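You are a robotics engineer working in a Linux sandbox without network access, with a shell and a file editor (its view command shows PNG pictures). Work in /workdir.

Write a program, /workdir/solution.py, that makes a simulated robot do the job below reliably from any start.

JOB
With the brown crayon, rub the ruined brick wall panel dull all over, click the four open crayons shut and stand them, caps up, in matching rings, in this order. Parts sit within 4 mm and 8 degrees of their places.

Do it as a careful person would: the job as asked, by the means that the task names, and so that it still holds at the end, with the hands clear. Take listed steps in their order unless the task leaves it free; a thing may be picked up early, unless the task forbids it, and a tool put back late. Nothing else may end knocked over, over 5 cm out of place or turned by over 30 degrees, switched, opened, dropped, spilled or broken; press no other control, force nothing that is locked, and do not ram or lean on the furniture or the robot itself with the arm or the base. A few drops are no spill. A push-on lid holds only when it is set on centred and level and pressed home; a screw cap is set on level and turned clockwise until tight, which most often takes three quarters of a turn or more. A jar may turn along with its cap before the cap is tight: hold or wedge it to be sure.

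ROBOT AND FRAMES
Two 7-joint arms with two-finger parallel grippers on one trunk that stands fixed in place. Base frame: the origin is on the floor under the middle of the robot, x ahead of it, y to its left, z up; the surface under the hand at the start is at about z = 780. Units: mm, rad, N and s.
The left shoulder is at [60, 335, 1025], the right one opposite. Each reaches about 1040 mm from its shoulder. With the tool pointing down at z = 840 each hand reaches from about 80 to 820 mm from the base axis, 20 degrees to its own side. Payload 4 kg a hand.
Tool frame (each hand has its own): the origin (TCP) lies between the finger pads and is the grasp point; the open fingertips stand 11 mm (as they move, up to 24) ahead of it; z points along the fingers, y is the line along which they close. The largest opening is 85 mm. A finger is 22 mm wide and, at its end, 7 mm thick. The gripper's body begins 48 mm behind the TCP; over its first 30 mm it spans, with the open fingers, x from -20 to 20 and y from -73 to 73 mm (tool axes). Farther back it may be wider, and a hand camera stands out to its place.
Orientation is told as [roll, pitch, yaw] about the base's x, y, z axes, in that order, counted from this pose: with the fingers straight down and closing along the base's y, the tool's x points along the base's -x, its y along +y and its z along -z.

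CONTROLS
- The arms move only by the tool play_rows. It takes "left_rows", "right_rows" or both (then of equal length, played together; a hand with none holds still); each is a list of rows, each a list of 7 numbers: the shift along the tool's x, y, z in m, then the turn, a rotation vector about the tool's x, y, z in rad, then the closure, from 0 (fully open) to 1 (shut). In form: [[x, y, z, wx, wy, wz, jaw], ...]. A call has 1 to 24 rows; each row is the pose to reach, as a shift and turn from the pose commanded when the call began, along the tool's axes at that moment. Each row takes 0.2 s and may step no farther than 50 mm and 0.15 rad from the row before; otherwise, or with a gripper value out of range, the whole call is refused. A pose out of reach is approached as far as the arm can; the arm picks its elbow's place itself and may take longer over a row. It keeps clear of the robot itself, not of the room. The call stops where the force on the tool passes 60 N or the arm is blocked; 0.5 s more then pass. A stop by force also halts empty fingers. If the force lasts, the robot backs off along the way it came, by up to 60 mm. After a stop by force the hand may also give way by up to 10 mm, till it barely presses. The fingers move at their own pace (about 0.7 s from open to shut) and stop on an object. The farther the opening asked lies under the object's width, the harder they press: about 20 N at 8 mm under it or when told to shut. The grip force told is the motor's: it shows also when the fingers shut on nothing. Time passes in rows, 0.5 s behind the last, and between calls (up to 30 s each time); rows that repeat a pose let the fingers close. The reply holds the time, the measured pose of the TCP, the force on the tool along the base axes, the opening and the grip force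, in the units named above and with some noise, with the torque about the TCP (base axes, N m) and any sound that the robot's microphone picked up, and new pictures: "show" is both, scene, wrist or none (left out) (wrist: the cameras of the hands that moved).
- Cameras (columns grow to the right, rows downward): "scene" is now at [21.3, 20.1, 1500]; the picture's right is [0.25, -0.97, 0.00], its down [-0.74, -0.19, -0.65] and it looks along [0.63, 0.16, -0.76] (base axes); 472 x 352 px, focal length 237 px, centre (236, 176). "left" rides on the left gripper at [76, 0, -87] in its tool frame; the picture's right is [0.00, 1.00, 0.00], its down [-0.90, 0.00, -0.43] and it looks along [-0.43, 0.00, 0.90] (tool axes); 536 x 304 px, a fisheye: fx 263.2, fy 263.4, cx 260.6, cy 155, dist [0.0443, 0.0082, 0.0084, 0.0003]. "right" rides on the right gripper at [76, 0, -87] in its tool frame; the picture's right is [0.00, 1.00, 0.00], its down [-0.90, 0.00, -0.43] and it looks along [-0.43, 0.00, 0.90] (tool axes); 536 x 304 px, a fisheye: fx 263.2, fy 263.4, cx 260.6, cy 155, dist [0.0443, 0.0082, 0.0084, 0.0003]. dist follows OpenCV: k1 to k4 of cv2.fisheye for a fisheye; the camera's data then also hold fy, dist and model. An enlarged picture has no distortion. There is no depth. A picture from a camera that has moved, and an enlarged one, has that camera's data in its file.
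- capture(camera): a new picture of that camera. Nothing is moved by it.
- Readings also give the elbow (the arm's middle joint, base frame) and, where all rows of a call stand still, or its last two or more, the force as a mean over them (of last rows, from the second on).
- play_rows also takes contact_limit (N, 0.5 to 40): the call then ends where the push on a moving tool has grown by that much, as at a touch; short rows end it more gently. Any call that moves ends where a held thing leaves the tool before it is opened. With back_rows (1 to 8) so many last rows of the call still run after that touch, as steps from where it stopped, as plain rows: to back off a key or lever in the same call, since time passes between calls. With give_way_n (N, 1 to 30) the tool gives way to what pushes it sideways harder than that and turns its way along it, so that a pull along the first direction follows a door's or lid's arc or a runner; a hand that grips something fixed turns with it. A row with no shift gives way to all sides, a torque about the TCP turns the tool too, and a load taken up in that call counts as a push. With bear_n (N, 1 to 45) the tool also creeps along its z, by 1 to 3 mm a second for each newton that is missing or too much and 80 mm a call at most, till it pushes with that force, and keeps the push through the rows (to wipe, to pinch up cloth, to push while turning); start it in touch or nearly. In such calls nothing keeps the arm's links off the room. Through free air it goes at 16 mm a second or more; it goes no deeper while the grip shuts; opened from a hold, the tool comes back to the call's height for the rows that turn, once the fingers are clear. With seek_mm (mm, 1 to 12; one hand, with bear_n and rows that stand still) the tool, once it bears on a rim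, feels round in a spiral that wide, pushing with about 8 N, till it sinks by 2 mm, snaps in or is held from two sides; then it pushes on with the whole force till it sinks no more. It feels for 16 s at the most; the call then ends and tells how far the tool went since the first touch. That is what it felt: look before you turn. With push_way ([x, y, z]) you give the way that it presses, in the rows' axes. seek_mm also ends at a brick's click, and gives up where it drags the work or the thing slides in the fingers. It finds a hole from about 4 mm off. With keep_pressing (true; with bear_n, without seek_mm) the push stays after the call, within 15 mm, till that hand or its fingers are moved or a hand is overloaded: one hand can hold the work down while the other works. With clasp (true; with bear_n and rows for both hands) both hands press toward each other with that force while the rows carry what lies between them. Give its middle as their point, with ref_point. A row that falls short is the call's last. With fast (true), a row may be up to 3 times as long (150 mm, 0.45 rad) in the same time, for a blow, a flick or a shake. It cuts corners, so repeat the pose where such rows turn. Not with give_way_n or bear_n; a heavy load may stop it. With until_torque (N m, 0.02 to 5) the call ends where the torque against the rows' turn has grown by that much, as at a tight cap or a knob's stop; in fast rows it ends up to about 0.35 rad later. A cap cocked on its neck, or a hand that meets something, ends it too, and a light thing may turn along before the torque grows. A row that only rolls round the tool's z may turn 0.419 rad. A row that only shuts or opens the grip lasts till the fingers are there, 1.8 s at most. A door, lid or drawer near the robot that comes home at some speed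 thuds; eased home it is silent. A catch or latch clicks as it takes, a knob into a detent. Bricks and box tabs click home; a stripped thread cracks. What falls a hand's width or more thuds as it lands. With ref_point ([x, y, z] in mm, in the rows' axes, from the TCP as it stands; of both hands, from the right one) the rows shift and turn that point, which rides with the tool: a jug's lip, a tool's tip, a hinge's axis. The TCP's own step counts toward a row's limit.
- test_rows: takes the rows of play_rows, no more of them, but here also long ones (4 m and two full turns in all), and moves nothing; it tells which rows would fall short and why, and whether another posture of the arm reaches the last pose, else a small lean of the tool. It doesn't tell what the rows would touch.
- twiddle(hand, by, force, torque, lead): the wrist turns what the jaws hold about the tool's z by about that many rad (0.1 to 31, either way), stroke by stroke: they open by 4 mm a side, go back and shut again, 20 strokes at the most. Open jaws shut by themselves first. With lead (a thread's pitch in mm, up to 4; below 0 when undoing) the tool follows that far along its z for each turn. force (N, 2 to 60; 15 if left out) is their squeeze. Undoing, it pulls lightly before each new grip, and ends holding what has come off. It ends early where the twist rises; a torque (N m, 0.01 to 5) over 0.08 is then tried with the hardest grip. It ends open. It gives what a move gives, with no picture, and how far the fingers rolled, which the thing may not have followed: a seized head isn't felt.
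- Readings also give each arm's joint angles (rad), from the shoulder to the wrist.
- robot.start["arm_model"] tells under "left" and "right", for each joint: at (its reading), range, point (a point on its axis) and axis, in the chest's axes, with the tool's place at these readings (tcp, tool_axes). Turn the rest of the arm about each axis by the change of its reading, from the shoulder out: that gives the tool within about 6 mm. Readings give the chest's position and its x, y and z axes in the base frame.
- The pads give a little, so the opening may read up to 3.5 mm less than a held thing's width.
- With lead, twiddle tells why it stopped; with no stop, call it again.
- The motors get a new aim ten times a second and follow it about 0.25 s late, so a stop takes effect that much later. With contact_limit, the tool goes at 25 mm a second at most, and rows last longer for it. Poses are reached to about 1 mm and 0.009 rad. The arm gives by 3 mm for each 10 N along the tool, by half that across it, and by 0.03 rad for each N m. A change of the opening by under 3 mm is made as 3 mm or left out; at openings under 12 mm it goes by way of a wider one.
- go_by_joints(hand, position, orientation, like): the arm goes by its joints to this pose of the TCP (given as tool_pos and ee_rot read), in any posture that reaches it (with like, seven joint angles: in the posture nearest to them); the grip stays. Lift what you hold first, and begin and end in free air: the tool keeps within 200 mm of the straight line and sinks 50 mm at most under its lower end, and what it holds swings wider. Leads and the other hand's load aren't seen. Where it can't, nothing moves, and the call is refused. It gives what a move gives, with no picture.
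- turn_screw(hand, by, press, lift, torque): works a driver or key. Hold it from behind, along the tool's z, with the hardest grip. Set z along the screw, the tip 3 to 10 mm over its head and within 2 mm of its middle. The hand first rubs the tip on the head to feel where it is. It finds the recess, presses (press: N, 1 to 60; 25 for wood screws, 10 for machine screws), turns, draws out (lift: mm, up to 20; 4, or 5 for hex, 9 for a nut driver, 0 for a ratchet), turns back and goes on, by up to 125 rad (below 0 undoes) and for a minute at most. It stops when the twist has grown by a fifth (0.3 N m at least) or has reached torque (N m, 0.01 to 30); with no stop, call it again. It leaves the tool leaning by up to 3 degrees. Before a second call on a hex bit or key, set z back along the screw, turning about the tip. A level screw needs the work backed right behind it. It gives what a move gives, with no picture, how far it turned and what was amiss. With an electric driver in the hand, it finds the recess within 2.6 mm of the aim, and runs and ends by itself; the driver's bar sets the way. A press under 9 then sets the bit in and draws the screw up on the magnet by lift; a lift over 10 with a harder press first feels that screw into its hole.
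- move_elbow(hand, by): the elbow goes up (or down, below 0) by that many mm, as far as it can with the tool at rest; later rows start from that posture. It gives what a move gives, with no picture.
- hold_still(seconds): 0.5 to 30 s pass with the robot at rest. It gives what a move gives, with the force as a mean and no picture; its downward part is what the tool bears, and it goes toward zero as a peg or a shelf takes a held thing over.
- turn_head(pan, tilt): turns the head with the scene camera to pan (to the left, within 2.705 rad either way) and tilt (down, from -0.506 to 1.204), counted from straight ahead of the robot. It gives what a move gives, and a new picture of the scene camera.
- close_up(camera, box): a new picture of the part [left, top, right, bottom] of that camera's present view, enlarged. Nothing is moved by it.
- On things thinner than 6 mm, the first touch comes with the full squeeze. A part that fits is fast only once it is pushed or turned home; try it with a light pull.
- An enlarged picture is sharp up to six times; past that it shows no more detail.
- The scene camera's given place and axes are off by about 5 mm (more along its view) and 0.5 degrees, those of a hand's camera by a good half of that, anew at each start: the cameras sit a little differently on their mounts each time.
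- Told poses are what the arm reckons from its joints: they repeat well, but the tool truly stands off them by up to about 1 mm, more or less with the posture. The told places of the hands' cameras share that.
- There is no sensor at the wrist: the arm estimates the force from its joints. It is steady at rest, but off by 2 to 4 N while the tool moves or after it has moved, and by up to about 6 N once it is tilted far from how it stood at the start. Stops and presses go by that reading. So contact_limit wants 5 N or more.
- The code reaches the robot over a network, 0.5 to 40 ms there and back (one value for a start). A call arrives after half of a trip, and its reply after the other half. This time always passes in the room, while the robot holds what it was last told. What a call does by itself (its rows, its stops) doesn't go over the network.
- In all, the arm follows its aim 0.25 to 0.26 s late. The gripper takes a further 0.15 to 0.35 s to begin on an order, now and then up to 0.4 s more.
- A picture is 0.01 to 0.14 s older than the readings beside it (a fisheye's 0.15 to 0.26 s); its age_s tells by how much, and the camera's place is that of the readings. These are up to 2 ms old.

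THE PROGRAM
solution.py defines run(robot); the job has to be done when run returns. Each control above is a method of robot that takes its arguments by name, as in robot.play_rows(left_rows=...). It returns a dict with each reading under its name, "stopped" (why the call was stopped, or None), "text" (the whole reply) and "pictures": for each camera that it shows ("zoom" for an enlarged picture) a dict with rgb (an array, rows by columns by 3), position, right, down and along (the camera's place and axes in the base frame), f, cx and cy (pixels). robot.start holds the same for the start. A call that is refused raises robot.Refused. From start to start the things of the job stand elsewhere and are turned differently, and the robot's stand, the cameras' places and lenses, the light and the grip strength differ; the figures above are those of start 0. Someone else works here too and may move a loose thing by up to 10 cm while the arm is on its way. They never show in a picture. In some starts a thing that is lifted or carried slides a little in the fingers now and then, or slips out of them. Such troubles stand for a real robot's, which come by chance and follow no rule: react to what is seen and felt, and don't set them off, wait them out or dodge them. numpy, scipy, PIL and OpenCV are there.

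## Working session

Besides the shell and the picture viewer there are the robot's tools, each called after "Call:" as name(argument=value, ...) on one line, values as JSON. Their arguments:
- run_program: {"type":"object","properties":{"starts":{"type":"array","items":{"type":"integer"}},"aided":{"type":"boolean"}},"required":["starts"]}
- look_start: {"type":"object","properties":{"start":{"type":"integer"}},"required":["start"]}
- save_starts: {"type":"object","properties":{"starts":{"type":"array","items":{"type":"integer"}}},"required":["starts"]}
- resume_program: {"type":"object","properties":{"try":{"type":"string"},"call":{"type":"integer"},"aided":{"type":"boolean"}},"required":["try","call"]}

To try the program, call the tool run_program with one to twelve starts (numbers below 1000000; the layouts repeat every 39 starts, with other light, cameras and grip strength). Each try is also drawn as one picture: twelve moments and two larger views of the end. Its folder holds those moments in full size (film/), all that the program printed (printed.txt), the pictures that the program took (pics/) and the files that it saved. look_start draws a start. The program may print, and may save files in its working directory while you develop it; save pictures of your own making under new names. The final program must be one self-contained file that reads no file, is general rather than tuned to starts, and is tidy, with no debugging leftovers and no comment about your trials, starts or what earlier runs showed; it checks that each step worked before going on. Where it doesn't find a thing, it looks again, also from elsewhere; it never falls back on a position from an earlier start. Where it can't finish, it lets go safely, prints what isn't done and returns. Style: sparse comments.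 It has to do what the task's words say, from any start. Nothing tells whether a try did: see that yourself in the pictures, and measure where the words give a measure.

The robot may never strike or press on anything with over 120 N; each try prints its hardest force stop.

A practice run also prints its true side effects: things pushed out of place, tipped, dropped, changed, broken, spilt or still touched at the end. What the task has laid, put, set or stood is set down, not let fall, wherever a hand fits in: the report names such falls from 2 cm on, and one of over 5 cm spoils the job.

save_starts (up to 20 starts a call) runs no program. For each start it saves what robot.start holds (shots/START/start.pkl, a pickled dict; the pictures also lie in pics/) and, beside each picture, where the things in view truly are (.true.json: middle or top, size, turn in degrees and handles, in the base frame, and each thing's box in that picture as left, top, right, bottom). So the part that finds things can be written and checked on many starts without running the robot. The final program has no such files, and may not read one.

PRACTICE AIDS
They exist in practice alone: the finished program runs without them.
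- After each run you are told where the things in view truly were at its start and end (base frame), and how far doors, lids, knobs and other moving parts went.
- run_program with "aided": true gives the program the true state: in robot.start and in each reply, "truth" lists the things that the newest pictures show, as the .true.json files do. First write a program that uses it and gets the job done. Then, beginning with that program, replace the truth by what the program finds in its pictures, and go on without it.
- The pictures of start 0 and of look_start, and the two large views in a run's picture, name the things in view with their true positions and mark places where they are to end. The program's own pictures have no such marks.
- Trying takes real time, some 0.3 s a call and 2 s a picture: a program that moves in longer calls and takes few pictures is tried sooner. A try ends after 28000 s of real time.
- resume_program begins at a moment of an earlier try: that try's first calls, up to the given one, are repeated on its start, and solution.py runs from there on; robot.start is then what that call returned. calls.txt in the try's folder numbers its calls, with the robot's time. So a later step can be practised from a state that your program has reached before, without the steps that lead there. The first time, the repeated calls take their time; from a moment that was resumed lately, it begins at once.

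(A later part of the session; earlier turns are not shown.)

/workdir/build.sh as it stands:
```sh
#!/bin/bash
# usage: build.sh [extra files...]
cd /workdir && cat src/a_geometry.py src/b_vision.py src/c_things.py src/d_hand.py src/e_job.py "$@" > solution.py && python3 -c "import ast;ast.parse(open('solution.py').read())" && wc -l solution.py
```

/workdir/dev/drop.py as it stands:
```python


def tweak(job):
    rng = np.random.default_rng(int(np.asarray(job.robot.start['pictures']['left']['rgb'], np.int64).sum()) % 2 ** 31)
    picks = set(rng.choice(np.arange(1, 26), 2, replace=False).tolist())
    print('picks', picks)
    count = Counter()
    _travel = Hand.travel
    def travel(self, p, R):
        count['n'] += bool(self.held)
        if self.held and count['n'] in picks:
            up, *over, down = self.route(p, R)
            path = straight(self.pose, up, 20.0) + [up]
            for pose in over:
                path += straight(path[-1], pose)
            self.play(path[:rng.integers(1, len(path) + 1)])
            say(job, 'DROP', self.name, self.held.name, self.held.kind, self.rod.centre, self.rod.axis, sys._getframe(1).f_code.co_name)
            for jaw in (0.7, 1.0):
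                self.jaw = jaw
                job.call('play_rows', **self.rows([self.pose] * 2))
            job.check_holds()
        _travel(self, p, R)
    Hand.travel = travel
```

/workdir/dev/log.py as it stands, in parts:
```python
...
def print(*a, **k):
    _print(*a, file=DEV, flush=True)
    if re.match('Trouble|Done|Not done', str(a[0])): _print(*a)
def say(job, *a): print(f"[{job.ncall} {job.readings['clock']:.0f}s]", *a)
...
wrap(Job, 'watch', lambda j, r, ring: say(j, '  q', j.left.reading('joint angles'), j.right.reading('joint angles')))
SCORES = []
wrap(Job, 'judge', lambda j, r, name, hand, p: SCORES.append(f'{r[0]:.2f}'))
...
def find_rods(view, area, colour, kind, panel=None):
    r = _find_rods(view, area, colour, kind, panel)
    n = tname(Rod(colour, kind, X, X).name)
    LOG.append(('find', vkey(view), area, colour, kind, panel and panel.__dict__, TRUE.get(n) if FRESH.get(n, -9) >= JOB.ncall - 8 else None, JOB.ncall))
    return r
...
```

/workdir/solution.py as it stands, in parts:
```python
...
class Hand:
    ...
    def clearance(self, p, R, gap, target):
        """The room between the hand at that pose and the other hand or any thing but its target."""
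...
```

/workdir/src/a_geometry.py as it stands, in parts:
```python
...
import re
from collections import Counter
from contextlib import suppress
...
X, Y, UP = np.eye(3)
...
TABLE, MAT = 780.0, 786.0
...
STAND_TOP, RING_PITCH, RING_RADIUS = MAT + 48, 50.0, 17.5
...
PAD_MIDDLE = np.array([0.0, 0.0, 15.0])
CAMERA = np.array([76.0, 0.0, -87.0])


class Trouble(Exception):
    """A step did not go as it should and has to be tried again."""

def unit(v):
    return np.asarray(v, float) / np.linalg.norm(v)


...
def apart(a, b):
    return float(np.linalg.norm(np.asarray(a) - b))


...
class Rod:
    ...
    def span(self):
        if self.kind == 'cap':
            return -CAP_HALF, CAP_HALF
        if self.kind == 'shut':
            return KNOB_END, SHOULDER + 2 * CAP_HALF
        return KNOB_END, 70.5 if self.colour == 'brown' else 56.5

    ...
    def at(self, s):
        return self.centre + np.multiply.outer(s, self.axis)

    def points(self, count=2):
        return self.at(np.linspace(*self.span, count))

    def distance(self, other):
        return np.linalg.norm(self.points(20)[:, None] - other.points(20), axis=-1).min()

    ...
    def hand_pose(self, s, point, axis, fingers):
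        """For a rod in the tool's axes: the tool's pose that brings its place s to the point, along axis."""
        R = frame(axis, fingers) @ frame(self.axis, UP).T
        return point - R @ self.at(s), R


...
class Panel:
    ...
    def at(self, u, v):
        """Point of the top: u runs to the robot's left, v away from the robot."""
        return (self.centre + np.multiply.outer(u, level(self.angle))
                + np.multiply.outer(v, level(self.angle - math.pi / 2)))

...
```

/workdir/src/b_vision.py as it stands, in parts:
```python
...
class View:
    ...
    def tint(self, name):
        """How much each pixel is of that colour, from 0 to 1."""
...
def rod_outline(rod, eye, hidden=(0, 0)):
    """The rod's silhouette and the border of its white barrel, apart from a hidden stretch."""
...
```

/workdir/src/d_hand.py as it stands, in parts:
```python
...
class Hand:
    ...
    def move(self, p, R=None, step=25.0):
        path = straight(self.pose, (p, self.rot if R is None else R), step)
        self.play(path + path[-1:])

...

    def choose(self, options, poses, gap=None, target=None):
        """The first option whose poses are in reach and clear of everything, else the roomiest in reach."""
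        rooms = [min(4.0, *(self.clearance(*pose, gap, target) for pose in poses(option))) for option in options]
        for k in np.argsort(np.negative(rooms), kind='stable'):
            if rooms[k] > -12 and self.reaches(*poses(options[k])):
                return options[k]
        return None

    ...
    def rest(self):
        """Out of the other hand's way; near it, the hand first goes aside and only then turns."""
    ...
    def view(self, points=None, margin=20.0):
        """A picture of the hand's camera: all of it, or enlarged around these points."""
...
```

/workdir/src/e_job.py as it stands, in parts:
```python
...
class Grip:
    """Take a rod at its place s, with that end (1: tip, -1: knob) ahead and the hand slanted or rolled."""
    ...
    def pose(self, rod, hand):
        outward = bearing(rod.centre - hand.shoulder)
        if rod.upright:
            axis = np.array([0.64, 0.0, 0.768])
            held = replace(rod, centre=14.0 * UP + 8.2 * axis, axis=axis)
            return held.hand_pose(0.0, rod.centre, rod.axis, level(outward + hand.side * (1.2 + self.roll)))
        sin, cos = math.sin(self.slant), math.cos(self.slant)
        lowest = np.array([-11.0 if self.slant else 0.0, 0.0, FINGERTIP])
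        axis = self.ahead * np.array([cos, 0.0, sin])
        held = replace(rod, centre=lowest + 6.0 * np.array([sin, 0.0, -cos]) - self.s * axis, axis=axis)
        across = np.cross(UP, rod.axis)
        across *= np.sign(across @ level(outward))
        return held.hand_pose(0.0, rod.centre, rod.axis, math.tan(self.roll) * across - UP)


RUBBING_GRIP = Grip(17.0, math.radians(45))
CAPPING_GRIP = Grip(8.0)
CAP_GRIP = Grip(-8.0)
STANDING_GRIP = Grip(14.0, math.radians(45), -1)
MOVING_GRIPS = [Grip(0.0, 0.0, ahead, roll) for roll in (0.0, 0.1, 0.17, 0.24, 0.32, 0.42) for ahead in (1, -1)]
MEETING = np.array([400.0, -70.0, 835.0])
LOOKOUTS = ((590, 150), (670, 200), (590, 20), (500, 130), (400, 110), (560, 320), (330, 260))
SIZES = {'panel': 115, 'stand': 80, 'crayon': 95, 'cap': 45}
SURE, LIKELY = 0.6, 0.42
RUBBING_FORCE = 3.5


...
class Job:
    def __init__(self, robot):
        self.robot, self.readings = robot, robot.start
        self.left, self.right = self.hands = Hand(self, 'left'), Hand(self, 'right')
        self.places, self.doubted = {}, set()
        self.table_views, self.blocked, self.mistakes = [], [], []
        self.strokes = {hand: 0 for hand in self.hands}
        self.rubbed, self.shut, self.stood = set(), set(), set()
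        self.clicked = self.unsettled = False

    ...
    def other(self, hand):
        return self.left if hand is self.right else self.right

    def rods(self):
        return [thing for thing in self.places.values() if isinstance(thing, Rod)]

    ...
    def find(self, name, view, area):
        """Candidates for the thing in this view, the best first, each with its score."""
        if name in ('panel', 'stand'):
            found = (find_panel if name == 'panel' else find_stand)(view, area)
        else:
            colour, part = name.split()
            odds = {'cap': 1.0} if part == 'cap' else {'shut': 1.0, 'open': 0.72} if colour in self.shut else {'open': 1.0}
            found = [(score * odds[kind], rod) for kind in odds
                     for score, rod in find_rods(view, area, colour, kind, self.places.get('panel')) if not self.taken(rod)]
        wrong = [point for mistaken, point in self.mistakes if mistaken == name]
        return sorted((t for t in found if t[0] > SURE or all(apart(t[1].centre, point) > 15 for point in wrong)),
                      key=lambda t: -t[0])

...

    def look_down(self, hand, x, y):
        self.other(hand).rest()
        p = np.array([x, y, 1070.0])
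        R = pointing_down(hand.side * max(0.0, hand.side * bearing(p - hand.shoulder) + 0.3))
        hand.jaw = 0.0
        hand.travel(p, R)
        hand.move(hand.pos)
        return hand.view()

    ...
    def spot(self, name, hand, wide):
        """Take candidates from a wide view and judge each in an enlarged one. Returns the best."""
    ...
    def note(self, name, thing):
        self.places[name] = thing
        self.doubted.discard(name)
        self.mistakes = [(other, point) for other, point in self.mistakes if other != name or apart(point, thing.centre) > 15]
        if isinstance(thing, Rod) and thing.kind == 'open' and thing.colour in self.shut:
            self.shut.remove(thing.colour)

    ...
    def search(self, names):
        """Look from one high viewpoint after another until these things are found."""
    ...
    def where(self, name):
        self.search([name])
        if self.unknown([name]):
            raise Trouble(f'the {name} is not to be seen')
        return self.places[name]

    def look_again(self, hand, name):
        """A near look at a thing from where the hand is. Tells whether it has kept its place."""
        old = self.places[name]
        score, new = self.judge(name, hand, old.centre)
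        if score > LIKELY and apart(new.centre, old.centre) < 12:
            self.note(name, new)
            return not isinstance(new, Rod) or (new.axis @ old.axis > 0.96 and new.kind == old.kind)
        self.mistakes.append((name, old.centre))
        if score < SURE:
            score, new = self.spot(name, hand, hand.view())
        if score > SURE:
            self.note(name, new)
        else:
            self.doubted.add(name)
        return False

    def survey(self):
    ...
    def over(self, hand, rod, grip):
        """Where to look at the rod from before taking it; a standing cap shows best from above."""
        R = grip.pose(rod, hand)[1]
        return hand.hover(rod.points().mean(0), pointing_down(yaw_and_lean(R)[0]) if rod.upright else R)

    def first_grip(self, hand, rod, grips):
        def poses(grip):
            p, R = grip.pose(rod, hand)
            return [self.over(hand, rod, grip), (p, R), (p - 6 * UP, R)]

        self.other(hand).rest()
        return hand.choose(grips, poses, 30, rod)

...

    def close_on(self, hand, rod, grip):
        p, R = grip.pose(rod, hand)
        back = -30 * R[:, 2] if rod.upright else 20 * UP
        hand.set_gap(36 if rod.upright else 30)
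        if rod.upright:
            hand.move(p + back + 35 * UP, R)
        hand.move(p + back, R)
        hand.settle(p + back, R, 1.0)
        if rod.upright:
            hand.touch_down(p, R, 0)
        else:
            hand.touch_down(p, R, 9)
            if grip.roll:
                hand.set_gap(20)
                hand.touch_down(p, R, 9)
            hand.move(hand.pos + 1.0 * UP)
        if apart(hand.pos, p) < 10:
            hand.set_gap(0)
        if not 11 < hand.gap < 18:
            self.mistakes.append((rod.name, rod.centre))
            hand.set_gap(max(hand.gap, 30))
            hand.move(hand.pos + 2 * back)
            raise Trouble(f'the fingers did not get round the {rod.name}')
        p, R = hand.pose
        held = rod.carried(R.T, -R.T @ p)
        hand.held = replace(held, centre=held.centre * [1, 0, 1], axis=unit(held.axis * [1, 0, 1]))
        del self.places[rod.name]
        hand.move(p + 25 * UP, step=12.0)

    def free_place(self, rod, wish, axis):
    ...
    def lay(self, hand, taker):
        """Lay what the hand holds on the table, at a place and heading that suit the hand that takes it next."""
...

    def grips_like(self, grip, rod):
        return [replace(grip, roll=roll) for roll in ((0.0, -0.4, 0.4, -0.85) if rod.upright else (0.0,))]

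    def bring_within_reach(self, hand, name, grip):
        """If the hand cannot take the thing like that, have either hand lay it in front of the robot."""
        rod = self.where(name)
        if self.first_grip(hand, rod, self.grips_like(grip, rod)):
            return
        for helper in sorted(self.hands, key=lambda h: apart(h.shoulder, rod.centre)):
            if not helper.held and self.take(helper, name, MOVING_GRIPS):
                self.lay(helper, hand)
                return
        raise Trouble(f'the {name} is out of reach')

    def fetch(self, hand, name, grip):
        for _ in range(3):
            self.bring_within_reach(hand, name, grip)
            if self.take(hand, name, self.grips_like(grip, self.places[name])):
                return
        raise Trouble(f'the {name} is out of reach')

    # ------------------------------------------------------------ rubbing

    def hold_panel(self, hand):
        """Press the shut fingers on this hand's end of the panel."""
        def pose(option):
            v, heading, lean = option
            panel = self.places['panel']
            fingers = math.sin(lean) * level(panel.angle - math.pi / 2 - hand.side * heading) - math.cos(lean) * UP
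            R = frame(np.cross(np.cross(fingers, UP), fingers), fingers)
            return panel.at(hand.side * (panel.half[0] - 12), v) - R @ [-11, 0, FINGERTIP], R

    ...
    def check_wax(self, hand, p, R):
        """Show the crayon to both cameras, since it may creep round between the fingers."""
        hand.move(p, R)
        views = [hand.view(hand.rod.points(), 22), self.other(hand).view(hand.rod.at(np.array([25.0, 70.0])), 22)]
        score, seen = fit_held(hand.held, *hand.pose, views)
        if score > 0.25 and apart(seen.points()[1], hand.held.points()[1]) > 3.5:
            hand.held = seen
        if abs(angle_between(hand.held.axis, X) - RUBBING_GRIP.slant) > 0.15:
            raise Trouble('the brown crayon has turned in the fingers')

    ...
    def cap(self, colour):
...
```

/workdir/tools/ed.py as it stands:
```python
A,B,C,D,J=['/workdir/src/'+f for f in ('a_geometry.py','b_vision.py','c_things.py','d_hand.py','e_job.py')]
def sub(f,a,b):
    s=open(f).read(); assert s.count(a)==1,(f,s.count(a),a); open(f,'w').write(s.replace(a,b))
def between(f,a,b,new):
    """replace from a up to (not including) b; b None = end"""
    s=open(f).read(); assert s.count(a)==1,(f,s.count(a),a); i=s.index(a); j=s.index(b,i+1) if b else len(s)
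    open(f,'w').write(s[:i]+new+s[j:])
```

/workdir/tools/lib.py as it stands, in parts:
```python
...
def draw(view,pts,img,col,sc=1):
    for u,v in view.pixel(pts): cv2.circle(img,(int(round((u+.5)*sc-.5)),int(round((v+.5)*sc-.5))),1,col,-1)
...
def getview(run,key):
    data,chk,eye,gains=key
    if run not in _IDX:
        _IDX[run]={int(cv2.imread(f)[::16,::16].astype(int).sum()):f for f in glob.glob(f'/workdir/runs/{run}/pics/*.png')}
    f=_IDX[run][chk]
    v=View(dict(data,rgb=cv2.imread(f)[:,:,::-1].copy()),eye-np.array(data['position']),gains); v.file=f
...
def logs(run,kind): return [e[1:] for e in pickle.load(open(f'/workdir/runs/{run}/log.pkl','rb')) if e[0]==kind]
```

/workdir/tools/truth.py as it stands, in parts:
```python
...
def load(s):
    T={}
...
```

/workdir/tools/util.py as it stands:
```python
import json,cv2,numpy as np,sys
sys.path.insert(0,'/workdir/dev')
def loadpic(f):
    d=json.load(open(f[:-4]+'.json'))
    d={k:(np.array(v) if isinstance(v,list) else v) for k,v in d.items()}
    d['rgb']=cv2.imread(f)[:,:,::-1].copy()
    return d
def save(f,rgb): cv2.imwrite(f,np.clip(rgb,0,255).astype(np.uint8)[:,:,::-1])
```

```bash
cd /workdir && grep "note\|calib" runs/032_start119/dev.txt | cut -c1-200; grep -h "note brown cap" runs/03[012]_*/dev.txt | cut -c1-150
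```

```text
[3 11s] calib left [-3.7  2.6  2.9] q [ 0.3  0.3 -0.4  2.2  0.2  0.7  2.2]
[9 24s] calib right [ 2.4 -0.6 -5. ] q [ 0.3  0.3 -0.4  2.2  0.2  0.7  2.2]
[17 39s] note stand  [712.1  94.8 834. ]  err [ 2.1 -0.2]
[19 39s] note green crayon open [551.1  64.6 793.5] -90 err [-1.1 -0.4  0.5] axerr [-0.3  0.  -0. ]
[20 39s] note red crayon open [606.6  64.7 793.5] -90 err [-1.6 -0.3  0.5] axerr [-0.2 -0.  -0. ]
[23 39s] note brown cap cap [651.5 137.7 806. ] UP err [ 27.6 427.7   2.2] tilt 0/0 yaw -90.0
[25 39s] note green cap cap [566.8 -60.8 793.5] -90 err [-1.7 -0.8  0.5] tilt 90/90 yaw 90.0
[26 39s] note red cap cap [681.8 -10.5 793.5] -90 err [-1.7 -0.5  0.5] tilt 90/90 yaw 90.0
[31 75s] note panel  [ 712.5 -146.4  793. ] 75.7 err [-0.5 -1.4]
[32 75s] note brown crayon open [ 578.6 -204.8  793.5] 51 err [ 0.8 -0.1  0.5] axerr [ 0.2 -0.1  0. ]
[33 75s] note yellow cap cap [ 750.2 -261.2  793.5] -91 err [ 0.9 -0.9  0.5] tilt 90/90 yaw 90.0
[42 108s] note yellow crayon open [ 825.7 -271.2  793.5] -90 err [ 0.7 -1.2  0.5] tilt 90/90 yaw 0.0
[64 145s] note brown crayon open [ 464.1 -306.7  787.5] 85 err [ 1.6  1.2 -0.5] axerr [ 0.1  0.8 -0. ]
[205 466s] note brown crayon open [536.8 210.2 787.5] -147 err [-2.8  1.2  2.5] axerr [ 0.  -0.7 -4.6]
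[30 72s] note brown cap cap [ 684.  -240.2  806. ] UP err [-2.  -3.5 -0. ] tilt 0/0 yaw -90.0
[32 69s] note brown cap cap [ 680.  -191.5  806. ] UP err [ 1.3 -0.8 -0. ] tilt 0/0 yaw -90.0
[31 74s] note brown cap cap [ 631. -190.  806.] UP err [-0.5 -0.8  0. ] tilt 0/0 yaw -90.0
[34 75s] note brown cap cap [ 683.  -189.8  806. ] UP err [-1.8 -2.4 -0. ] tilt 0/0 yaw -90.0
[36 76s] note brown cap cap [ 632.2 -190.5  806. ] UP err [-0.8 -2.2  0. ] tilt 0/0 yaw -90.0
[30 72s] note brown cap cap [ 631.  -190.5  806. ] UP err [-0.1 -1.1  0. ] tilt 0/0 yaw -90.0
[30 71s] note brown cap cap [ 631.8 -190.8  806. ] UP err [-0.3 -1.9  0. ] tilt 0/0 yaw -90.0
[30 75s] note brown cap cap [ 630.2 -189.5  806. ] UP err [-0.6  0.1  0. ] tilt 0/0 yaw -90.0
[30 72s] note brown cap cap [ 628.8 -190.4  806. ] UP err [ 1.   0.8 -0. ] tilt 0/0 yaw -90.0
[32 74s] note brown cap cap [ 631.2 -191.8  806. ] UP err [ 0.8 -2.  -0. ] tilt 0/0 yaw -90.0
[32 70s] note brown cap cap [ 630.8 -241.5  806. ] UP err [ 0.9 -1.4  0. ] tilt 0/0 yaw -90.0
[30 70s] note brown cap cap [ 682.  -240.2  806. ] UP err [-0.9 -1.8 -0. ] tilt 0/0 yaw -90.0
[31 70s] note brown cap cap [ 683.  -189.5  806. ] UP err [-2.1 -2.2 -0. ] tilt 0/0 yaw -90.0
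[31 67s] note brown cap cap [ 629.4 -191.1  806. ] UP err [ 1.2 -0.  -0. ] tilt 0/0 yaw -90.0
[30 67s] note brown cap cap [ 629.  -190.5  806. ] UP err [ 1.   0.6 -0. ] tilt 0/0 yaw -90.0
[31 68s] note brown cap cap [ 631.  -191.8  806. ] UP err [ 0.9 -1.8 -0. ] tilt 0/0 yaw -90.0
[33 72s] note brown cap cap [ 630.  -189.2  806. ] UP err [-0.6  0.4 -0. ] tilt 0/0 yaw -90.0
[31 75s] note brown cap cap [ 629.8 -189.5  806. ] UP err [-0.3  0.5 -0. ] tilt 0/0 yaw -90.0
[35 76s] note brown cap cap [ 630.7 -191.8  806. ] UP err [ 1.2 -1.6 -0. ] tilt 0/0 yaw -90.0
[32 72s] note brown cap cap [ 631.5 -190.5  806. ] UP err [-0.4 -1.5 -0. ] tilt 0/0 yaw -90.0
[30 69s] note brown cap cap [ 631.  -188.8  806. ] UP err [-1.6 -0.2  0. ] tilt 0/0 yaw -90.0
[33 73s] note brown cap cap [ 630.  -191.2  806. ] UP err [ 1.1 -0.7  0. ] tilt 0/0 yaw -90.0
[33 72s] note brown cap cap [ 631.5 -189.5  806. ] UP err [-1.2 -1.  -0. ] tilt 0/0 yaw -90.0
[22 36s] note brown cap cap [634.5 -98.6 793.5] -64 err [-4.4 -8.7 12.5] tilt 0/90 yaw -90.0
[30 70s] note brown cap cap [ 631.2 -142.8  806. ] UP err [ 1.6 -2.5  0. ] tilt 0/0 yaw -90.0
[23 39s] note brown cap cap [651.5 137.7 806. ] UP err [ 27.6 427.7   2.2] tilt 0/0 yaw -90.0
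[34 75s] note brown cap cap [ 630.  -239.8  806. ] UP err [-0.2  0.1 -0. ] tilt 0/0 yaw -90.0
[43 90s] note brown cap cap [ 631. -292.  806.] UP err [ 1.1 -1.9  0. ] tilt 0/0 yaw -90.0
```

```bash
cd /workdir && cat > /tmp/v.py <<'EOF'
exec(open('/workdir/tools/lib.py').read())
run='032_start119'; ims=[]
for k,area,colour,kind,panel,T,n in logs(run,'find'):
    if colour=='brown' and kind=='cap' and n<30:
        v=getview(run,k); F=sorted(find_rods(v,area,colour,kind),key=lambda t:-t[0])
        print(n,v.file,[(round(s,2),r.centre,r.upright) for s,r in F[:4]])
        im=cv2.imread(v.file); draw(v,rod_outline(F[0][1],v.eye)[0],im,(0,255,0)); 
        t=cv2.cvtColor(np.uint8(255*v.tint('brown')),cv2.COLOR_GRAY2BGR)
        sc=400/im.shape[0]; ims+= [cv2.resize(x,None,fx=sc,fy=sc) for x in (im,t)]
W=max(i.shape[1] for i in ims); ims=[np.pad(i,((0,0),(0,W-i.shape[1]),(0,0))) for i in ims]
cv2.imwrite('/workdir/view/m.png',np.vstack([np.hstack(ims[i:i+2]) for i in range(0,len(ims),2)]))
EOF
python3 /tmp/v.py
```

```text
20 /workdir/runs/032_start119/pics/022_left.png [(np.float32(0.62), array([ 685.61, -303.42,  793.5 ]), np.False_), (np.float32(0.61), array([ 616.  , -160.45,  793.5 ]), np.False_), (np.float32(0.6), array([ 682.5, -294.5,  806. ]), np.True_), (np.float32(0.47), array([708.15, 113.88, 800.  ]), np.True_)]
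21 /workdir/runs/032_start119/pics/028_zoom.png [(np.float32(0.4), array([767.96,  52.15, 787.5 ]), np.False_), (np.float32(0.4), array([767.96,  52.12, 787.5 ]), np.False_), (np.float32(0.39), array([767.71,  51.94, 787.5 ]), np.False_), (np.float32(0.38), array([767.71,  60.04, 787.5 ]), np.False_)]
22 /workdir/runs/032_start119/pics/030_zoom.png [(np.float32(0.28), array([766.32, 115.71, 787.5 ]), np.False_), (np.float32(0.28), array([763.14, 115.11, 800.  ]), np.True_), (np.float32(0.21), array([755.01, 149.2 , 787.5 ]), np.False_), (np.float32(0.16), array([805.  , 109.46, 793.5 ]), np.False_)]
23 /workdir/runs/032_start119/pics/031_zoom.png [(np.float32(0.73), array([651.51, 137.69, 806.  ]), np.True_), (np.float32(0.67), array([652.76, 125.44, 793.5 ]), np.False_), (np.float32(0.44), array([709.92, 114.57, 800.  ]), np.True_), (np.float32(0.39), array([653.01, 113.94, 806.  ]), np.True_)]
```

View /workdir/view/m.png

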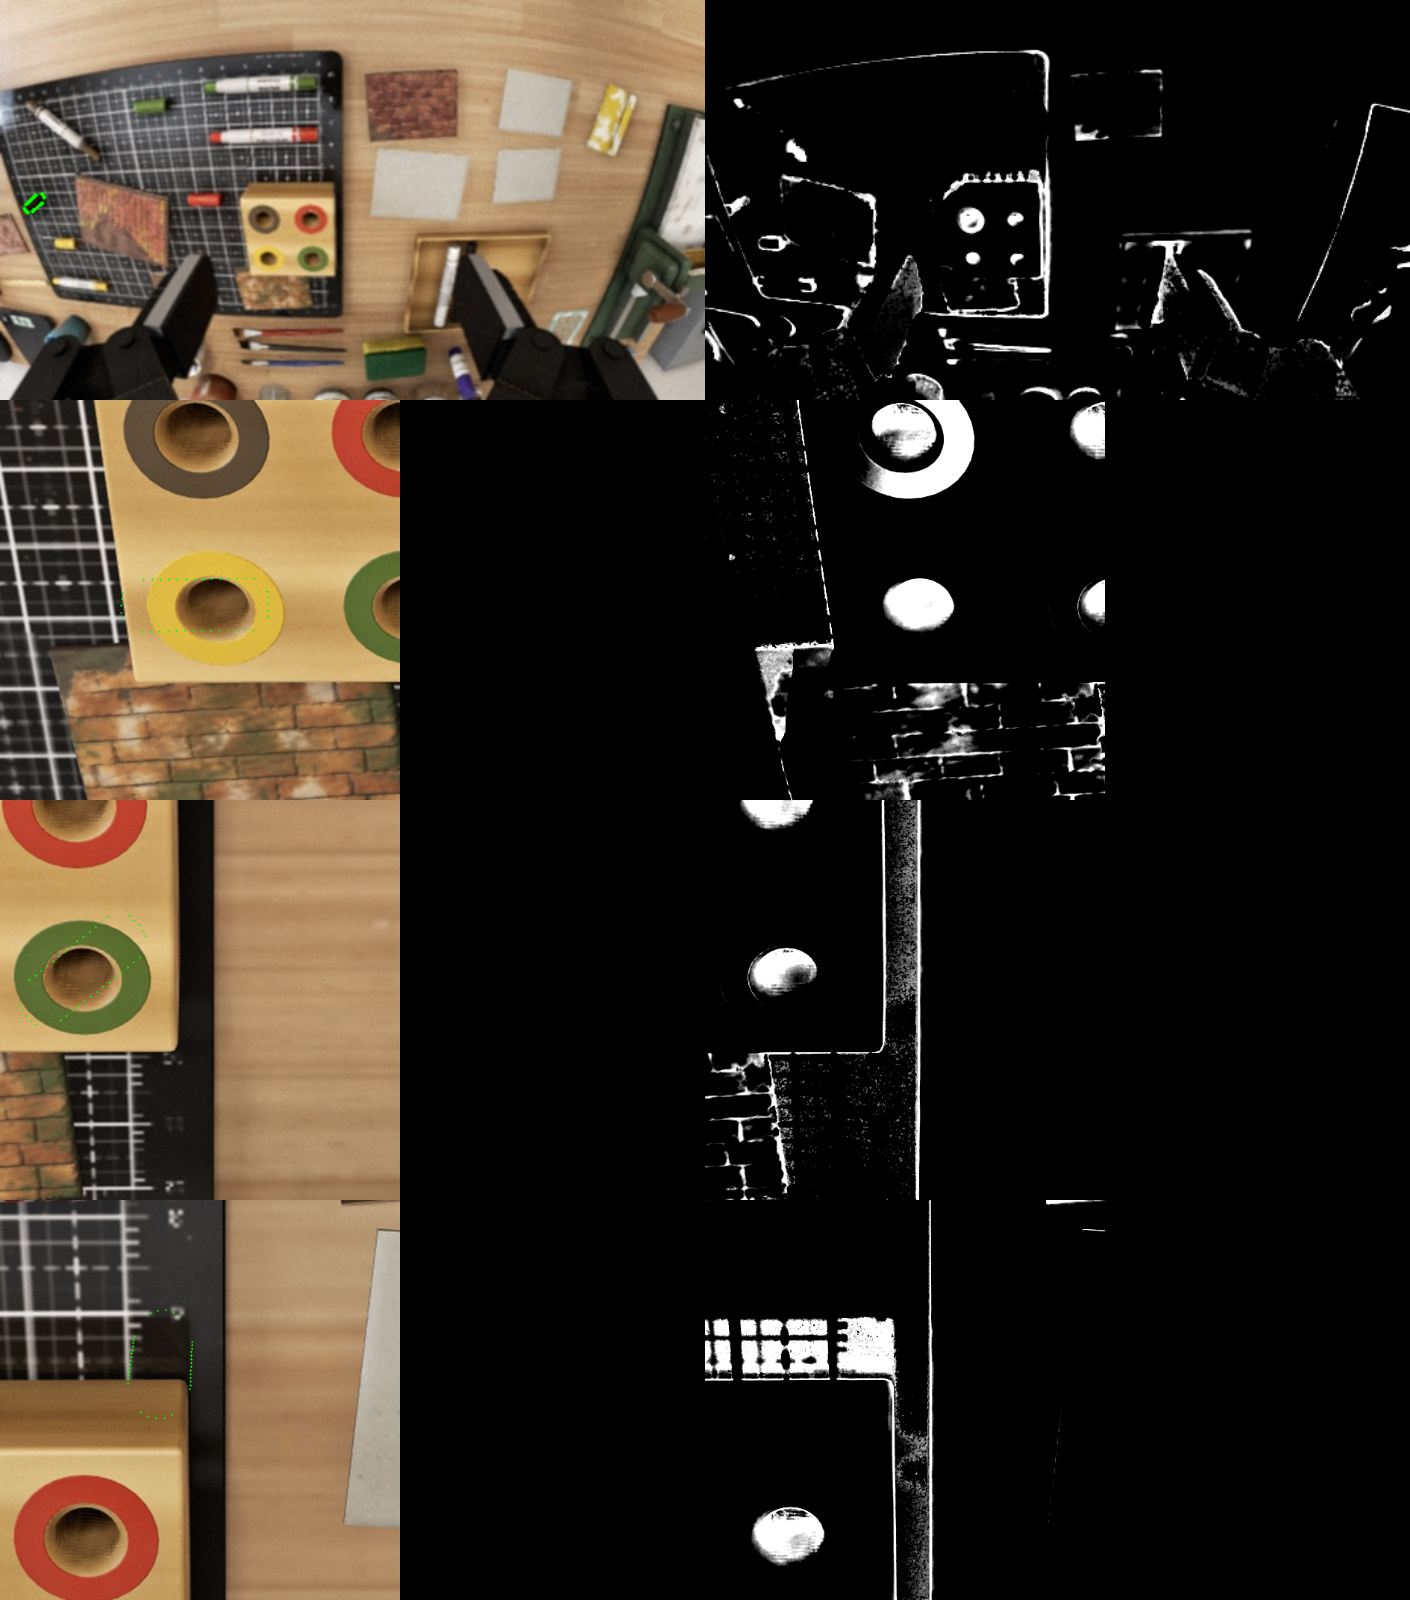

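```bash
cd /workdir && cat > /tmp/e.py <<'EOF'
exec(open('/workdir/tools/ed.py').read())
sub(J,"self.places.get('panel')) if not self.taken(rod)]","self.places.get('panel'))\n                     if not self.taken(rod, view.eye)]")
between(J,"        wrong = [point for mistaken","    def look_down(",'''        return sorted(((score * self.trust(name, thing.centre), thing) for score, thing in found), key=lambda t: -t[0])

    def trust(self, name, point):
        """Lower where the thing was thought to be before, and was not."""
        return (1.0, 0.75, 0.6)[min(2, sum(apart(point, wrong) < 15 for wrong in self.mistakes[name]))]

    def doubt(self, name):
        self.mistakes[name].append(self.places[name].centre)
        self.doubted.add(name)

    def taken(self, rod, eye):
        """Whether the stand fills that place in the picture or, for a cap, its crayon does."""
        stand, crayon = self.places.get('stand'), self.places.get(rod.colour + ' crayon')
        # The stand's reflection in the mat looks like a brown cap.
        heights = np.linspace(2 * MAT - STAND_TOP if rod.name == 'brown cap' else MAT, STAND_TOP, 9)
        sight = rod.centre + np.outer(heights - rod.centre[2], eye - rod.centre) / (eye[2] - rod.centre[2])
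        if stand and np.linalg.norm((sight - stand.centre)[:, :2], axis=1).min() < 58:
            return True
        return rod.kind == 'cap' and crayon and crayon.name not in self.doubted and rod.distance(crayon) < 8

''')
sub(J,'''        self.mistakes = [(other, point) for other, point in self.mistakes if other != name or apart(point, thing.centre) > 15]
''','')
sub(J,'''        self.mistakes.append((name, old.centre))
        if score < SURE:
            score, new = self.spot(name, hand, hand.view())
        if score > SURE:
            self.note(name, new)
        else:
            self.doubted.add(name)
        return False
''','''        self.doubt(name)
        if score < SURE:
            score, new = self.spot(name, hand, hand.view())
        if score > SURE:
            self.note(name, new)
        return False
''')
sub(J,"self.table_views, self.blocked, self.mistakes = [], [], []","self.table_views, self.blocked = [], []\n        self.mistakes, self.snags = defaultdict(list), defaultdict(list)")
sub(A,"import Counter","import Counter, defaultdict")
between(J,"    def first_grip(","    def close_on(",'''    def first_grip(self, hand, rod, grips, least):
        def poses(grip):
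            p, R = grip.pose(rod, hand)
            return [self.over(hand, rod, grip), (p, R), (p - 6 * UP, R)]

        self.other(hand).rest()
        untried = [grip for grip in grips if sum(apart(rod.at(grip.s), snag) < 8 for snag in self.snags[rod.name]) < 2]
        return hand.choose(untried, poses, 30, rod, least)

    def take(self, hand, name, grips, least):
        """Pick the thing up with the first grip that is in reach and has that much room; False if there is none."""
        for _ in range(4):
            rod = self.where(name)
            grip = self.first_grip(hand, rod, grips(rod), least)
            if not grip:
                return False
            hand.jaw = 0.0
            hand.travel(*self.over(hand, rod, grip))
            hand.move(hand.pos)
            if self.look_again(hand, name):
                self.close_on(hand, self.places[name], grip)
                return True
        raise Trouble(f'the {name} does not lie still')

''')
sub(J,'''        if not 11 < hand.gap < 18:
            self.mistakes.append((rod.name, rod.centre))
''','''        if not 11 < hand.gap < 18:
            self.snags[rod.name].append(rod.at(grip.s))
            if len(self.snags[rod.name]) % 3 == 0:
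                self.doubt(rod.name)
''')
sub(J,'''        del self.places[rod.name]
''','''        del self.places[rod.name]
        self.mistakes[rod.name], self.snags[rod.name] = [], []
''')
between(J,"    def grips_like(","    # ------------------------------------------------------------ rubbing",'''    def bring_within_reach(self, hand, name, grip):
        """If the hand cannot take the thing like that, have either hand lay it, or what hems it in, on free table."""
        rod = self.where(name)
        if self.first_grip(hand, rod, grip.variants(rod), ROOMY):
            return
        near = [other.name for other in self.rods() if other is not rod and rod.distance(other) < 35]
        helpers = sorted((h for h in self.hands if not h.held), key=lambda h: apart(h.shoulder, rod.centre))
        for least, thing, helper in itertools.product((ROOMY, TIGHT), [name, *near], helpers):
            if self.take(helper, thing, moving_grips, least):
                self.lay(helper, hand)
                return
        self.doubt(name)
        self.snags[name] = []
        raise Trouble(f'the {name} is out of reach')

    def fetch(self, hand, name, grip):
        for _ in range(4):
            self.bring_within_reach(hand, name, grip)
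            if self.take(hand, name, grip.variants, ROOMY):
                return
        raise Trouble(f'the {name} is out of reach')

''')
sub(J,'''        return held.hand_pose(0.0, rod.centre, rod.axis, math.tan(self.roll) * across - UP)
''','''        return held.hand_pose(0.0, rod.centre, rod.axis, math.tan(self.roll) * across - UP)

    def variants(self, rod):
        return [replace(self, roll=roll) for roll in (0.0, -0.4, 0.4, -0.85)] if rod.upright else [self]


def moving_grips(rod):
    """Any grip that will do to carry the rod; a rolled hand reaches farther."""
    if rod.upright:
        return [Grip(0.0, roll=roll) for roll in (0.0, -0.4, 0.4, -0.85, 0.9, 1.4)]
    aside = 12.0 if rod.kind == 'cap' else 28.0
    return [Grip(s, 0.0, ahead, roll) for s in (0.0, -aside, aside)
            for roll in (0.0, 0.1, 0.17, 0.24, 0.32, 0.42) for ahead in (1, -1)]
''')
sub(J,"MOVING_GRIPS = [Grip(0.0, 0.0, ahead, roll) for roll in (0.0, 0.1, 0.17, 0.24, 0.32, 0.42) for ahead in (1, -1)]\n","")
sub(D,"def choose(self, options, poses, gap=None, target=None):","def choose(self, options, poses, gap=None, target=None, least=TIGHT):")
sub(D,"if rooms[k] > -12 and","if rooms[k] > least and")
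sub(A,'''CAMERA = np.array([76.0, 0.0, -87.0])
''','''CAMERA = np.array([76.0, 0.0, -87.0])

# Least room around the hand, in mm; its model is a little larger than the hand.
ROOMY, TIGHT = -3.0, -12.0
''')
EOF
python3 /tmp/e.py; python3 - <<'EOF'
import re,glob
for r in sorted(glob.glob('/workdir/runs/03[012]_*')):
    ev=[]
    for l in open(r+'/dev.txt'):
        m=re.search(r'\[(\d+) .*held (\w+ \w+) n(\d) sc ([\d.-]+) prior-true \[(.*?)\]',l)
        if m:
            d=[float(x) for x in m[5].split()]
            if (abs(d[0])>3.6 or abs(d[3])>6.5) and abs(d[4])<8: ev.append(f"{m[1]}:{m[2][0]}{m[2].split()[1][:3]} s{d[0]:.0f} t{d[3]:.0f}")
    print(r[-12:],' '.join(ev))
EOF
```

```text
030_start100 
030_start101 444:gcap s-6 t2 589:gcra s-1 t-7 639:ycra s-2 t-7 674:ycra s4 t-0
030_start102 
030_start103 92:bcra s-4 t1 191:bcra s-1 t9 210:bcra s-0 t26 228:bcra s-0 t21
030_start104 342:bcap s5 t-6 387:ycra s5 t0 425:ycap s-4 t0 429:ycap s-10 t3 433:ycap s-8 t-1 443:ycap s-9 t-0 446:ycap s-9 t4 458:ycap s-9 t2 463:ycap s-8 t1 487:ycap s-7 t0 531:ycap s-4 t-2 617:gcap s-5 t0 623:gcap s-4 t4
030_start105 
030_start106 
030_start107 
030_start108 
030_start109 63:bcra s-4 t3 125:bcra s-2 t10
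/030_start50 
/030_start57 
031_start103 
031_start104 
031_start108 107:bcra s1 t12 120:bcra s1 t21
031_start109 64:bcra s-6 t2 87:bcra s-5 t3 110:bcra s-5 t3 131:bcra s-5 t4 137:bcra s-5 t3 244:bcra s-4 t-0
032_start110 
032_start111 
032_start112 508:gcap s-9 t1 513:gcap s-5 t3
032_start113 533:gcap s-4 t1
032_start114 
032_start115 
032_start116 
032_start117 
032_start118 
032_start119 302:bcra s1 t-12
032_start120 
032_start121 
```

```bash
cd /workdir && awk -F'[][ ]' '{n=$2+0} n>=225 && n<=313' runs/032_start119/dev.txt | grep -v "  q \|noreach" | cut -c1-200; echo; awk -F'[][ ]' '{n=$2+0} n>=470 && n<=525' runs/032_start112/dev.txt | grep -v "  q \|noreach" | cut -c1-200; for r in runs/032_*; do echo -n "$r: "; awk '/== stand_up/{s=1} s&&/feel left/{match($0,/z [0-9.]+/); z=substr($0,RSTART+2,RLENGTH-2); if (z>830) printf "%s ", z} /standing/{printf "| "}' $r/dev.txt; echo; done; echo; for r in runs/032_*; do echo -n "$r: "; grep -o "mouth [0-9.]*\|heard snap" $r/dev.txt | sed 's/mouth //; s/heard snap/*/' | tr '\n' ' '; echo; done
```

```text
[227 508s]   feel right True short [ 0.2 -0.3 10. ] z 817.3 F [ 1.9  1.4 -3. ] [ 1.3  1.  -3.2] 
[229 509s] stays True [ 712.9 -144.8  793. ] 75.7 err [-0.1  0.2]
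[236 522s] idle 0.050000000000000044
[239 522s]    held brown crayon n2 sc 0.78 prior-true [-0.1  1.2  0.4 -4.2  0.1] fit-true [-0.4  0.4 -0.1 -1.9 -0.1] 27.8
[241 527s]   feel left True short [ 0.   0.4 23.9] z 854.7 F [ 0.3 -1.2  1. ] [-1.1 -1.3  0.5] 
[255 582s]   bear 817.0/16 854.8/4 854.6/4 854.7/4 854.6/5 854.8/4 854.6/4 854.6/5 854.5/5 854.9/3 854.8/4 854.7/4 854.8/3 854.8/2 854.7/5
[257 583s] stays True [ 712.4 -144.9  793. ] 76.4 err [-1.6  0.1]
[260 585s]    held brown crayon n2 sc 0.77 prior-true [-0.9  0.9  0.5 -3.9 -0.2] fit-true [-1.6  0.1  0.1 -1.1 -0.3] 27.7
[262 589s]   feel left True short [-0.5 -0.9 25.4] z 856.2 F [-0.2 -2.2 -0.5] [-0.7 -0.9  0.6] 
[276 644s]   bear 856.1/3 855.9/2 856.2/2 856.2/2 856.1/2 856.3/4 856.1/4 856.2/2 856.1/5 856.1/4 856.3/3 856.2/3 856.3/4 856.1/5
[278 645s] stays True [ 713.1 -144.6  793. ] 75.9 err [-0.9  0.4]
[281 647s]    held brown crayon n2 sc 0.63 prior-true [-2.8  1.2  0.4 -3.9 -0.3] fit-true [  1.5   5.6   0.1 -11.2  -0.8] 27.6
[283 652s]   feel left True short [ 0.6  0.  22.3] z 854.2 F [-1.2 -0.8 -0.4] [ 0.2 -1.2  1.4] 
[297 707s]   bear 854.5/4 854.6/4 854.2/3 854.5/2 854.4/2 854.6/4 854.6/4 854.5/5 854.5/3 854.5/3 854.5/4 854.4/6 854.4/3 854.3/2
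[299 708s] stays True [ 712.9 -144.7  793. ] 76.4 err [-1.1  0.3]
[302 709s]    held brown crayon n2 sc 0.73 prior-true [  1.4   5.8   0.1 -11.5  -0.8] fit-true [-0.9  0.2 -0.2 -1.  -0.4] 27.6
[303 712s] == lay left
[308 726s]    held brown crayon n1 sc 1.00 prior-true [-1.2  0.5 -0.9 -0.9 -0.2] fit-true [-1.1 -1.9 -0.5 -0.6 -0.2] 27.6
[310 729s]   feel left True short [ 0.1  0.  14.5] z 804.3 F [ 2.2 -0.2 -0.8] [1.7 1.1 0.6] 

[478 952s] look right green cap True sc 0.95 [ 368.5 -129.9  787.5] -180 err [ 0.5 -0.9 -0.5] tilt 90/90 yaw 0.0
[483 960s]   feel right True short [-0.5  0.4  7.3] z 803.3 F [-0.2  0.9 -0.4] [-0.5  1.4  0.3] 
[486 963s] took right green cap roll 0.0 gap 14.3 33.1 [ 7.5 -0.  16.9] [10. -0.  0.] q [ 0.1  0.6 -0.6  2.   0.5  0.7  2.1]
[492 973s] look left green crayon True sc 0.89 [501.5 166.1 793.5] -90 err [-1.1 -1.5  0.5] axerr [-0. -0. -0.]
[496 980s]   feel left True short [-0.2  0.1  8. ] z 810.0 F [ 0.4 -1.9 -0.6] [-0.8 -0.2 -0.5] 
[499 984s] took left green crayon roll 0.0 gap 13.9 33.5 [-8.   0.  17.7] [10.  0. -0.] q [ 0.2  0.6 -0.2  1.7  0.2  0.8  1. ]
[503 991s]    held green crayon n1 sc 0.99 prior-true [-1.1 -0.2 -0.1  0.2  0.1] fit-true [ 0.5 -0.4  0.6 -2.9  0.3] 
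[504 991s]    held green cap n1 sc 0.82 prior-true [-0.4 -0.5  0.1  0.1 -0. ] fit-true [-8.4  1.5  0.9  1.5  0.3] 
[508 994s]    held green crayon n2 sc 0.69 prior-true [ 0.9  0.3  0.1 -3.  -0. ] fit-true [ 0.3 -0.8 -0.4  0.   0.8] 
[508 994s]    held green cap n2 sc 0.48 prior-true [-9.   1.7  0.8  0.9 -0.3] fit-true [-4.7 -1.9  0.8  2.  -0.8] 
[513 999s]    held green crayon n2 sc 0.74 prior-true [ 0.3 -0.7 -0.4  0.   0.8] fit-true [ 0.3 -0.4  0.1 -0.4  0. ] 
[513 999s]    held green cap n2 sc 0.42 prior-true [-4.6 -2.1  0.7  2.6 -1. ] fit-true [-4.5 -0.9  0.7  0.4 -1. ] 
[517 1003s]   feel right False short [-0.7 -0.5  0. ] z 849.8 F [ 2.8  0.5 -0.1] [ 2.8 -2.   0.3] mouth 46.7 FL [ 1.   0.3 -2.8]
[518 1005s]   feel right False short [-0.  -4.2 -0.8] z 849.2 F [ 2.8 -2.   0.3] [ 2.3 -7.5 -1.5] mouth 40.6 FL [-1.4  5.4 -1.9]
[519 1006s] heard snap
[519 1006s]   feel right True short [  0.1 -20.   -2.4] z 847.3 F [ 2.3 -7.5 -1.5] [ 1.  -0.8  0.2] mouth 39.0 FL [ 1.   1.6 -2. ]
[522 1010s] == lay left
runs/032_start110: 879.3 | 879.4 | 878.9 | 878.6 | 
runs/032_start111: 879.3 | 879.1 | 878.9 | 879.2 | 
runs/032_start112: 878.4 | 878.1 | 899.1 879.5 | 878.5 | 
runs/032_start113: 877.0 | 876.9 | 876.2 | 877.7 | 
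runs/032_start114: | 
runs/032_start115: 
runs/032_start116: 879.6 | 879.5 | 899.2 879.0 | 879.9 | 
runs/032_start117: 879.9 | 899.1 880.0 | 899.9 879.9 | 880.0 | 
runs/032_start118: 878.5 | 880.3 | 878.0 | 879.1 | 
runs/032_start119: | 
runs/032_start120: 878.5 | 897.7 878.7 | 898.0 878.3 | 878.0 | 
runs/032_start121: 880.1 | 879.9 | 899.3 880.1 | 879.8 | 

runs/032_start110: 46.2 35.0 * 34.1 45.8 34.7 * 33.3 46.7 36.2 * 34.8 46.2 39.9 * 33.0 
runs/032_start111: 46.1 35.6 * 34.4 46.1 41.5 41.2 * 34.1 45.3 36.5 * 35.5 45.7 34.7 * 33.7 
runs/032_start112: 45.7 35.3 * 34.0 46.4 34.2 * 33.1 46.7 40.6 * 39.0 45.7 34.4 * 33.7 
runs/032_start113: 46.2 35.5 * 33.8 45.5 36.4 * 34.9 45.7 36.8 * 35.9 46.6 36.4 * 35.4 
runs/032_start114: 
runs/032_start115: 45.5 35.6 * 34.6 46.1 36.3 * 35.5 
runs/032_start116: 45.8 40.4 * 33.7 45.6 35.0 * 34.2 45.7 35.6 * 34.7 45.4 35.1 * 33.7 
runs/032_start117: 45.2 35.8 * 34.0 45.5 42.6 42.1 * 34.1 45.8 36.4 * 35.2 46.2 36.1 * 35.2 
runs/032_start118: 45.4 35.7 * 34.3 45.3 36.0 * 34.7 47.2 35.9 * 34.7 45.6 42.0 * 34.9 
runs/032_start119: 
runs/032_start120: 46.0 35.6 * 34.5 45.7 41.9 * 35.4 45.5 35.6 * 34.6 45.5 37.3 * 36.1 
runs/032_start121: 45.8 35.6 * 34.2 46.1 36.2 * 35.3 46.7 36.6 * 35.3 47.2 36.9 * 35.5 
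```

```bash
cd /workdir && cat > /tmp/e.py <<'EOF'
exec(open('/workdir/tools/ed.py').read())
sub(J,'''        if score > 0.25 and apart(seen.points()[1], hand.held.points()[1]) > 3.5:
            hand.held = seen
''','''        tip = seen.points()[1]
        if score > 0.25 and apart(tip, hand.held.points()[1]) > 3.5:
            axis = unit((tip - hand.held.at(RUBBING_GRIP.s)) * [1, 0, 1])
            hand.held = replace(seen, centre=tip - seen.span[1] * axis, axis=axis)
''')
EOF
python3 /tmp/e.py; python3 - <<'EOF'
import json,glob,collections
G=collections.defaultdict(list)
for s in range(39):
    for f in glob.glob(f'/workdir/shots/{s}/**/*scene*.true.json',recursive=True):
        d=json.load(open(f)); L=d if isinstance(d,list) else d.get('things',d)
        for t in L:
            if t['name']=='crayon stand': G[tuple(round(x) for x in (t.get('middle') or t['centre'])[:2])].append(s)
for k,v in sorted(G.items()): print(k,v)
EOF
```

```text
(660, 95) [4, 12, 17, 21]
(660, 145) [3, 11, 16]
(660, 195) [7, 15, 20, 24, 26, 27, 28, 29, 30, 31, 32, 33, 34, 35, 36, 37, 38]
(660, 245) [1, 9]
(660, 295) [0, 8]
(710, 95) [2, 10]
(710, 145) [5, 13, 18, 22]
(710, 195) [6, 14, 19, 23, 25]
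```

```bash
cd /workdir && sed -i "s/def first_grip_placeholder//" dev/log.py && python3 - <<'EOF'
s=open('/workdir/dev/log.py').read()
s=s.replace("SCORES = []","""_choose = Hand.choose
def choose(self, options, poses, gap=None, target=None, least=TIGHT):
    r = _choose(self, options, poses, gap, target, least)
    rooms = [min(self.clearance(*pose, gap, target) for pose in poses(o)) for o in ([r] if r else options)]
    if rooms and max(rooms) < 4: say(self.job, '  tight', self.name, target and target.name, r, np.round(max(rooms), 1))
    return r
Hand.choose = choose
SCORES = []""",1)
open('/workdir/dev/log.py','w').write(s)
EOF
./build.sh dev/log.py dev/drop.py; python3 -m pyflakes solution.py 2>/dev/null | head
```

```text
1761 solution.py
```

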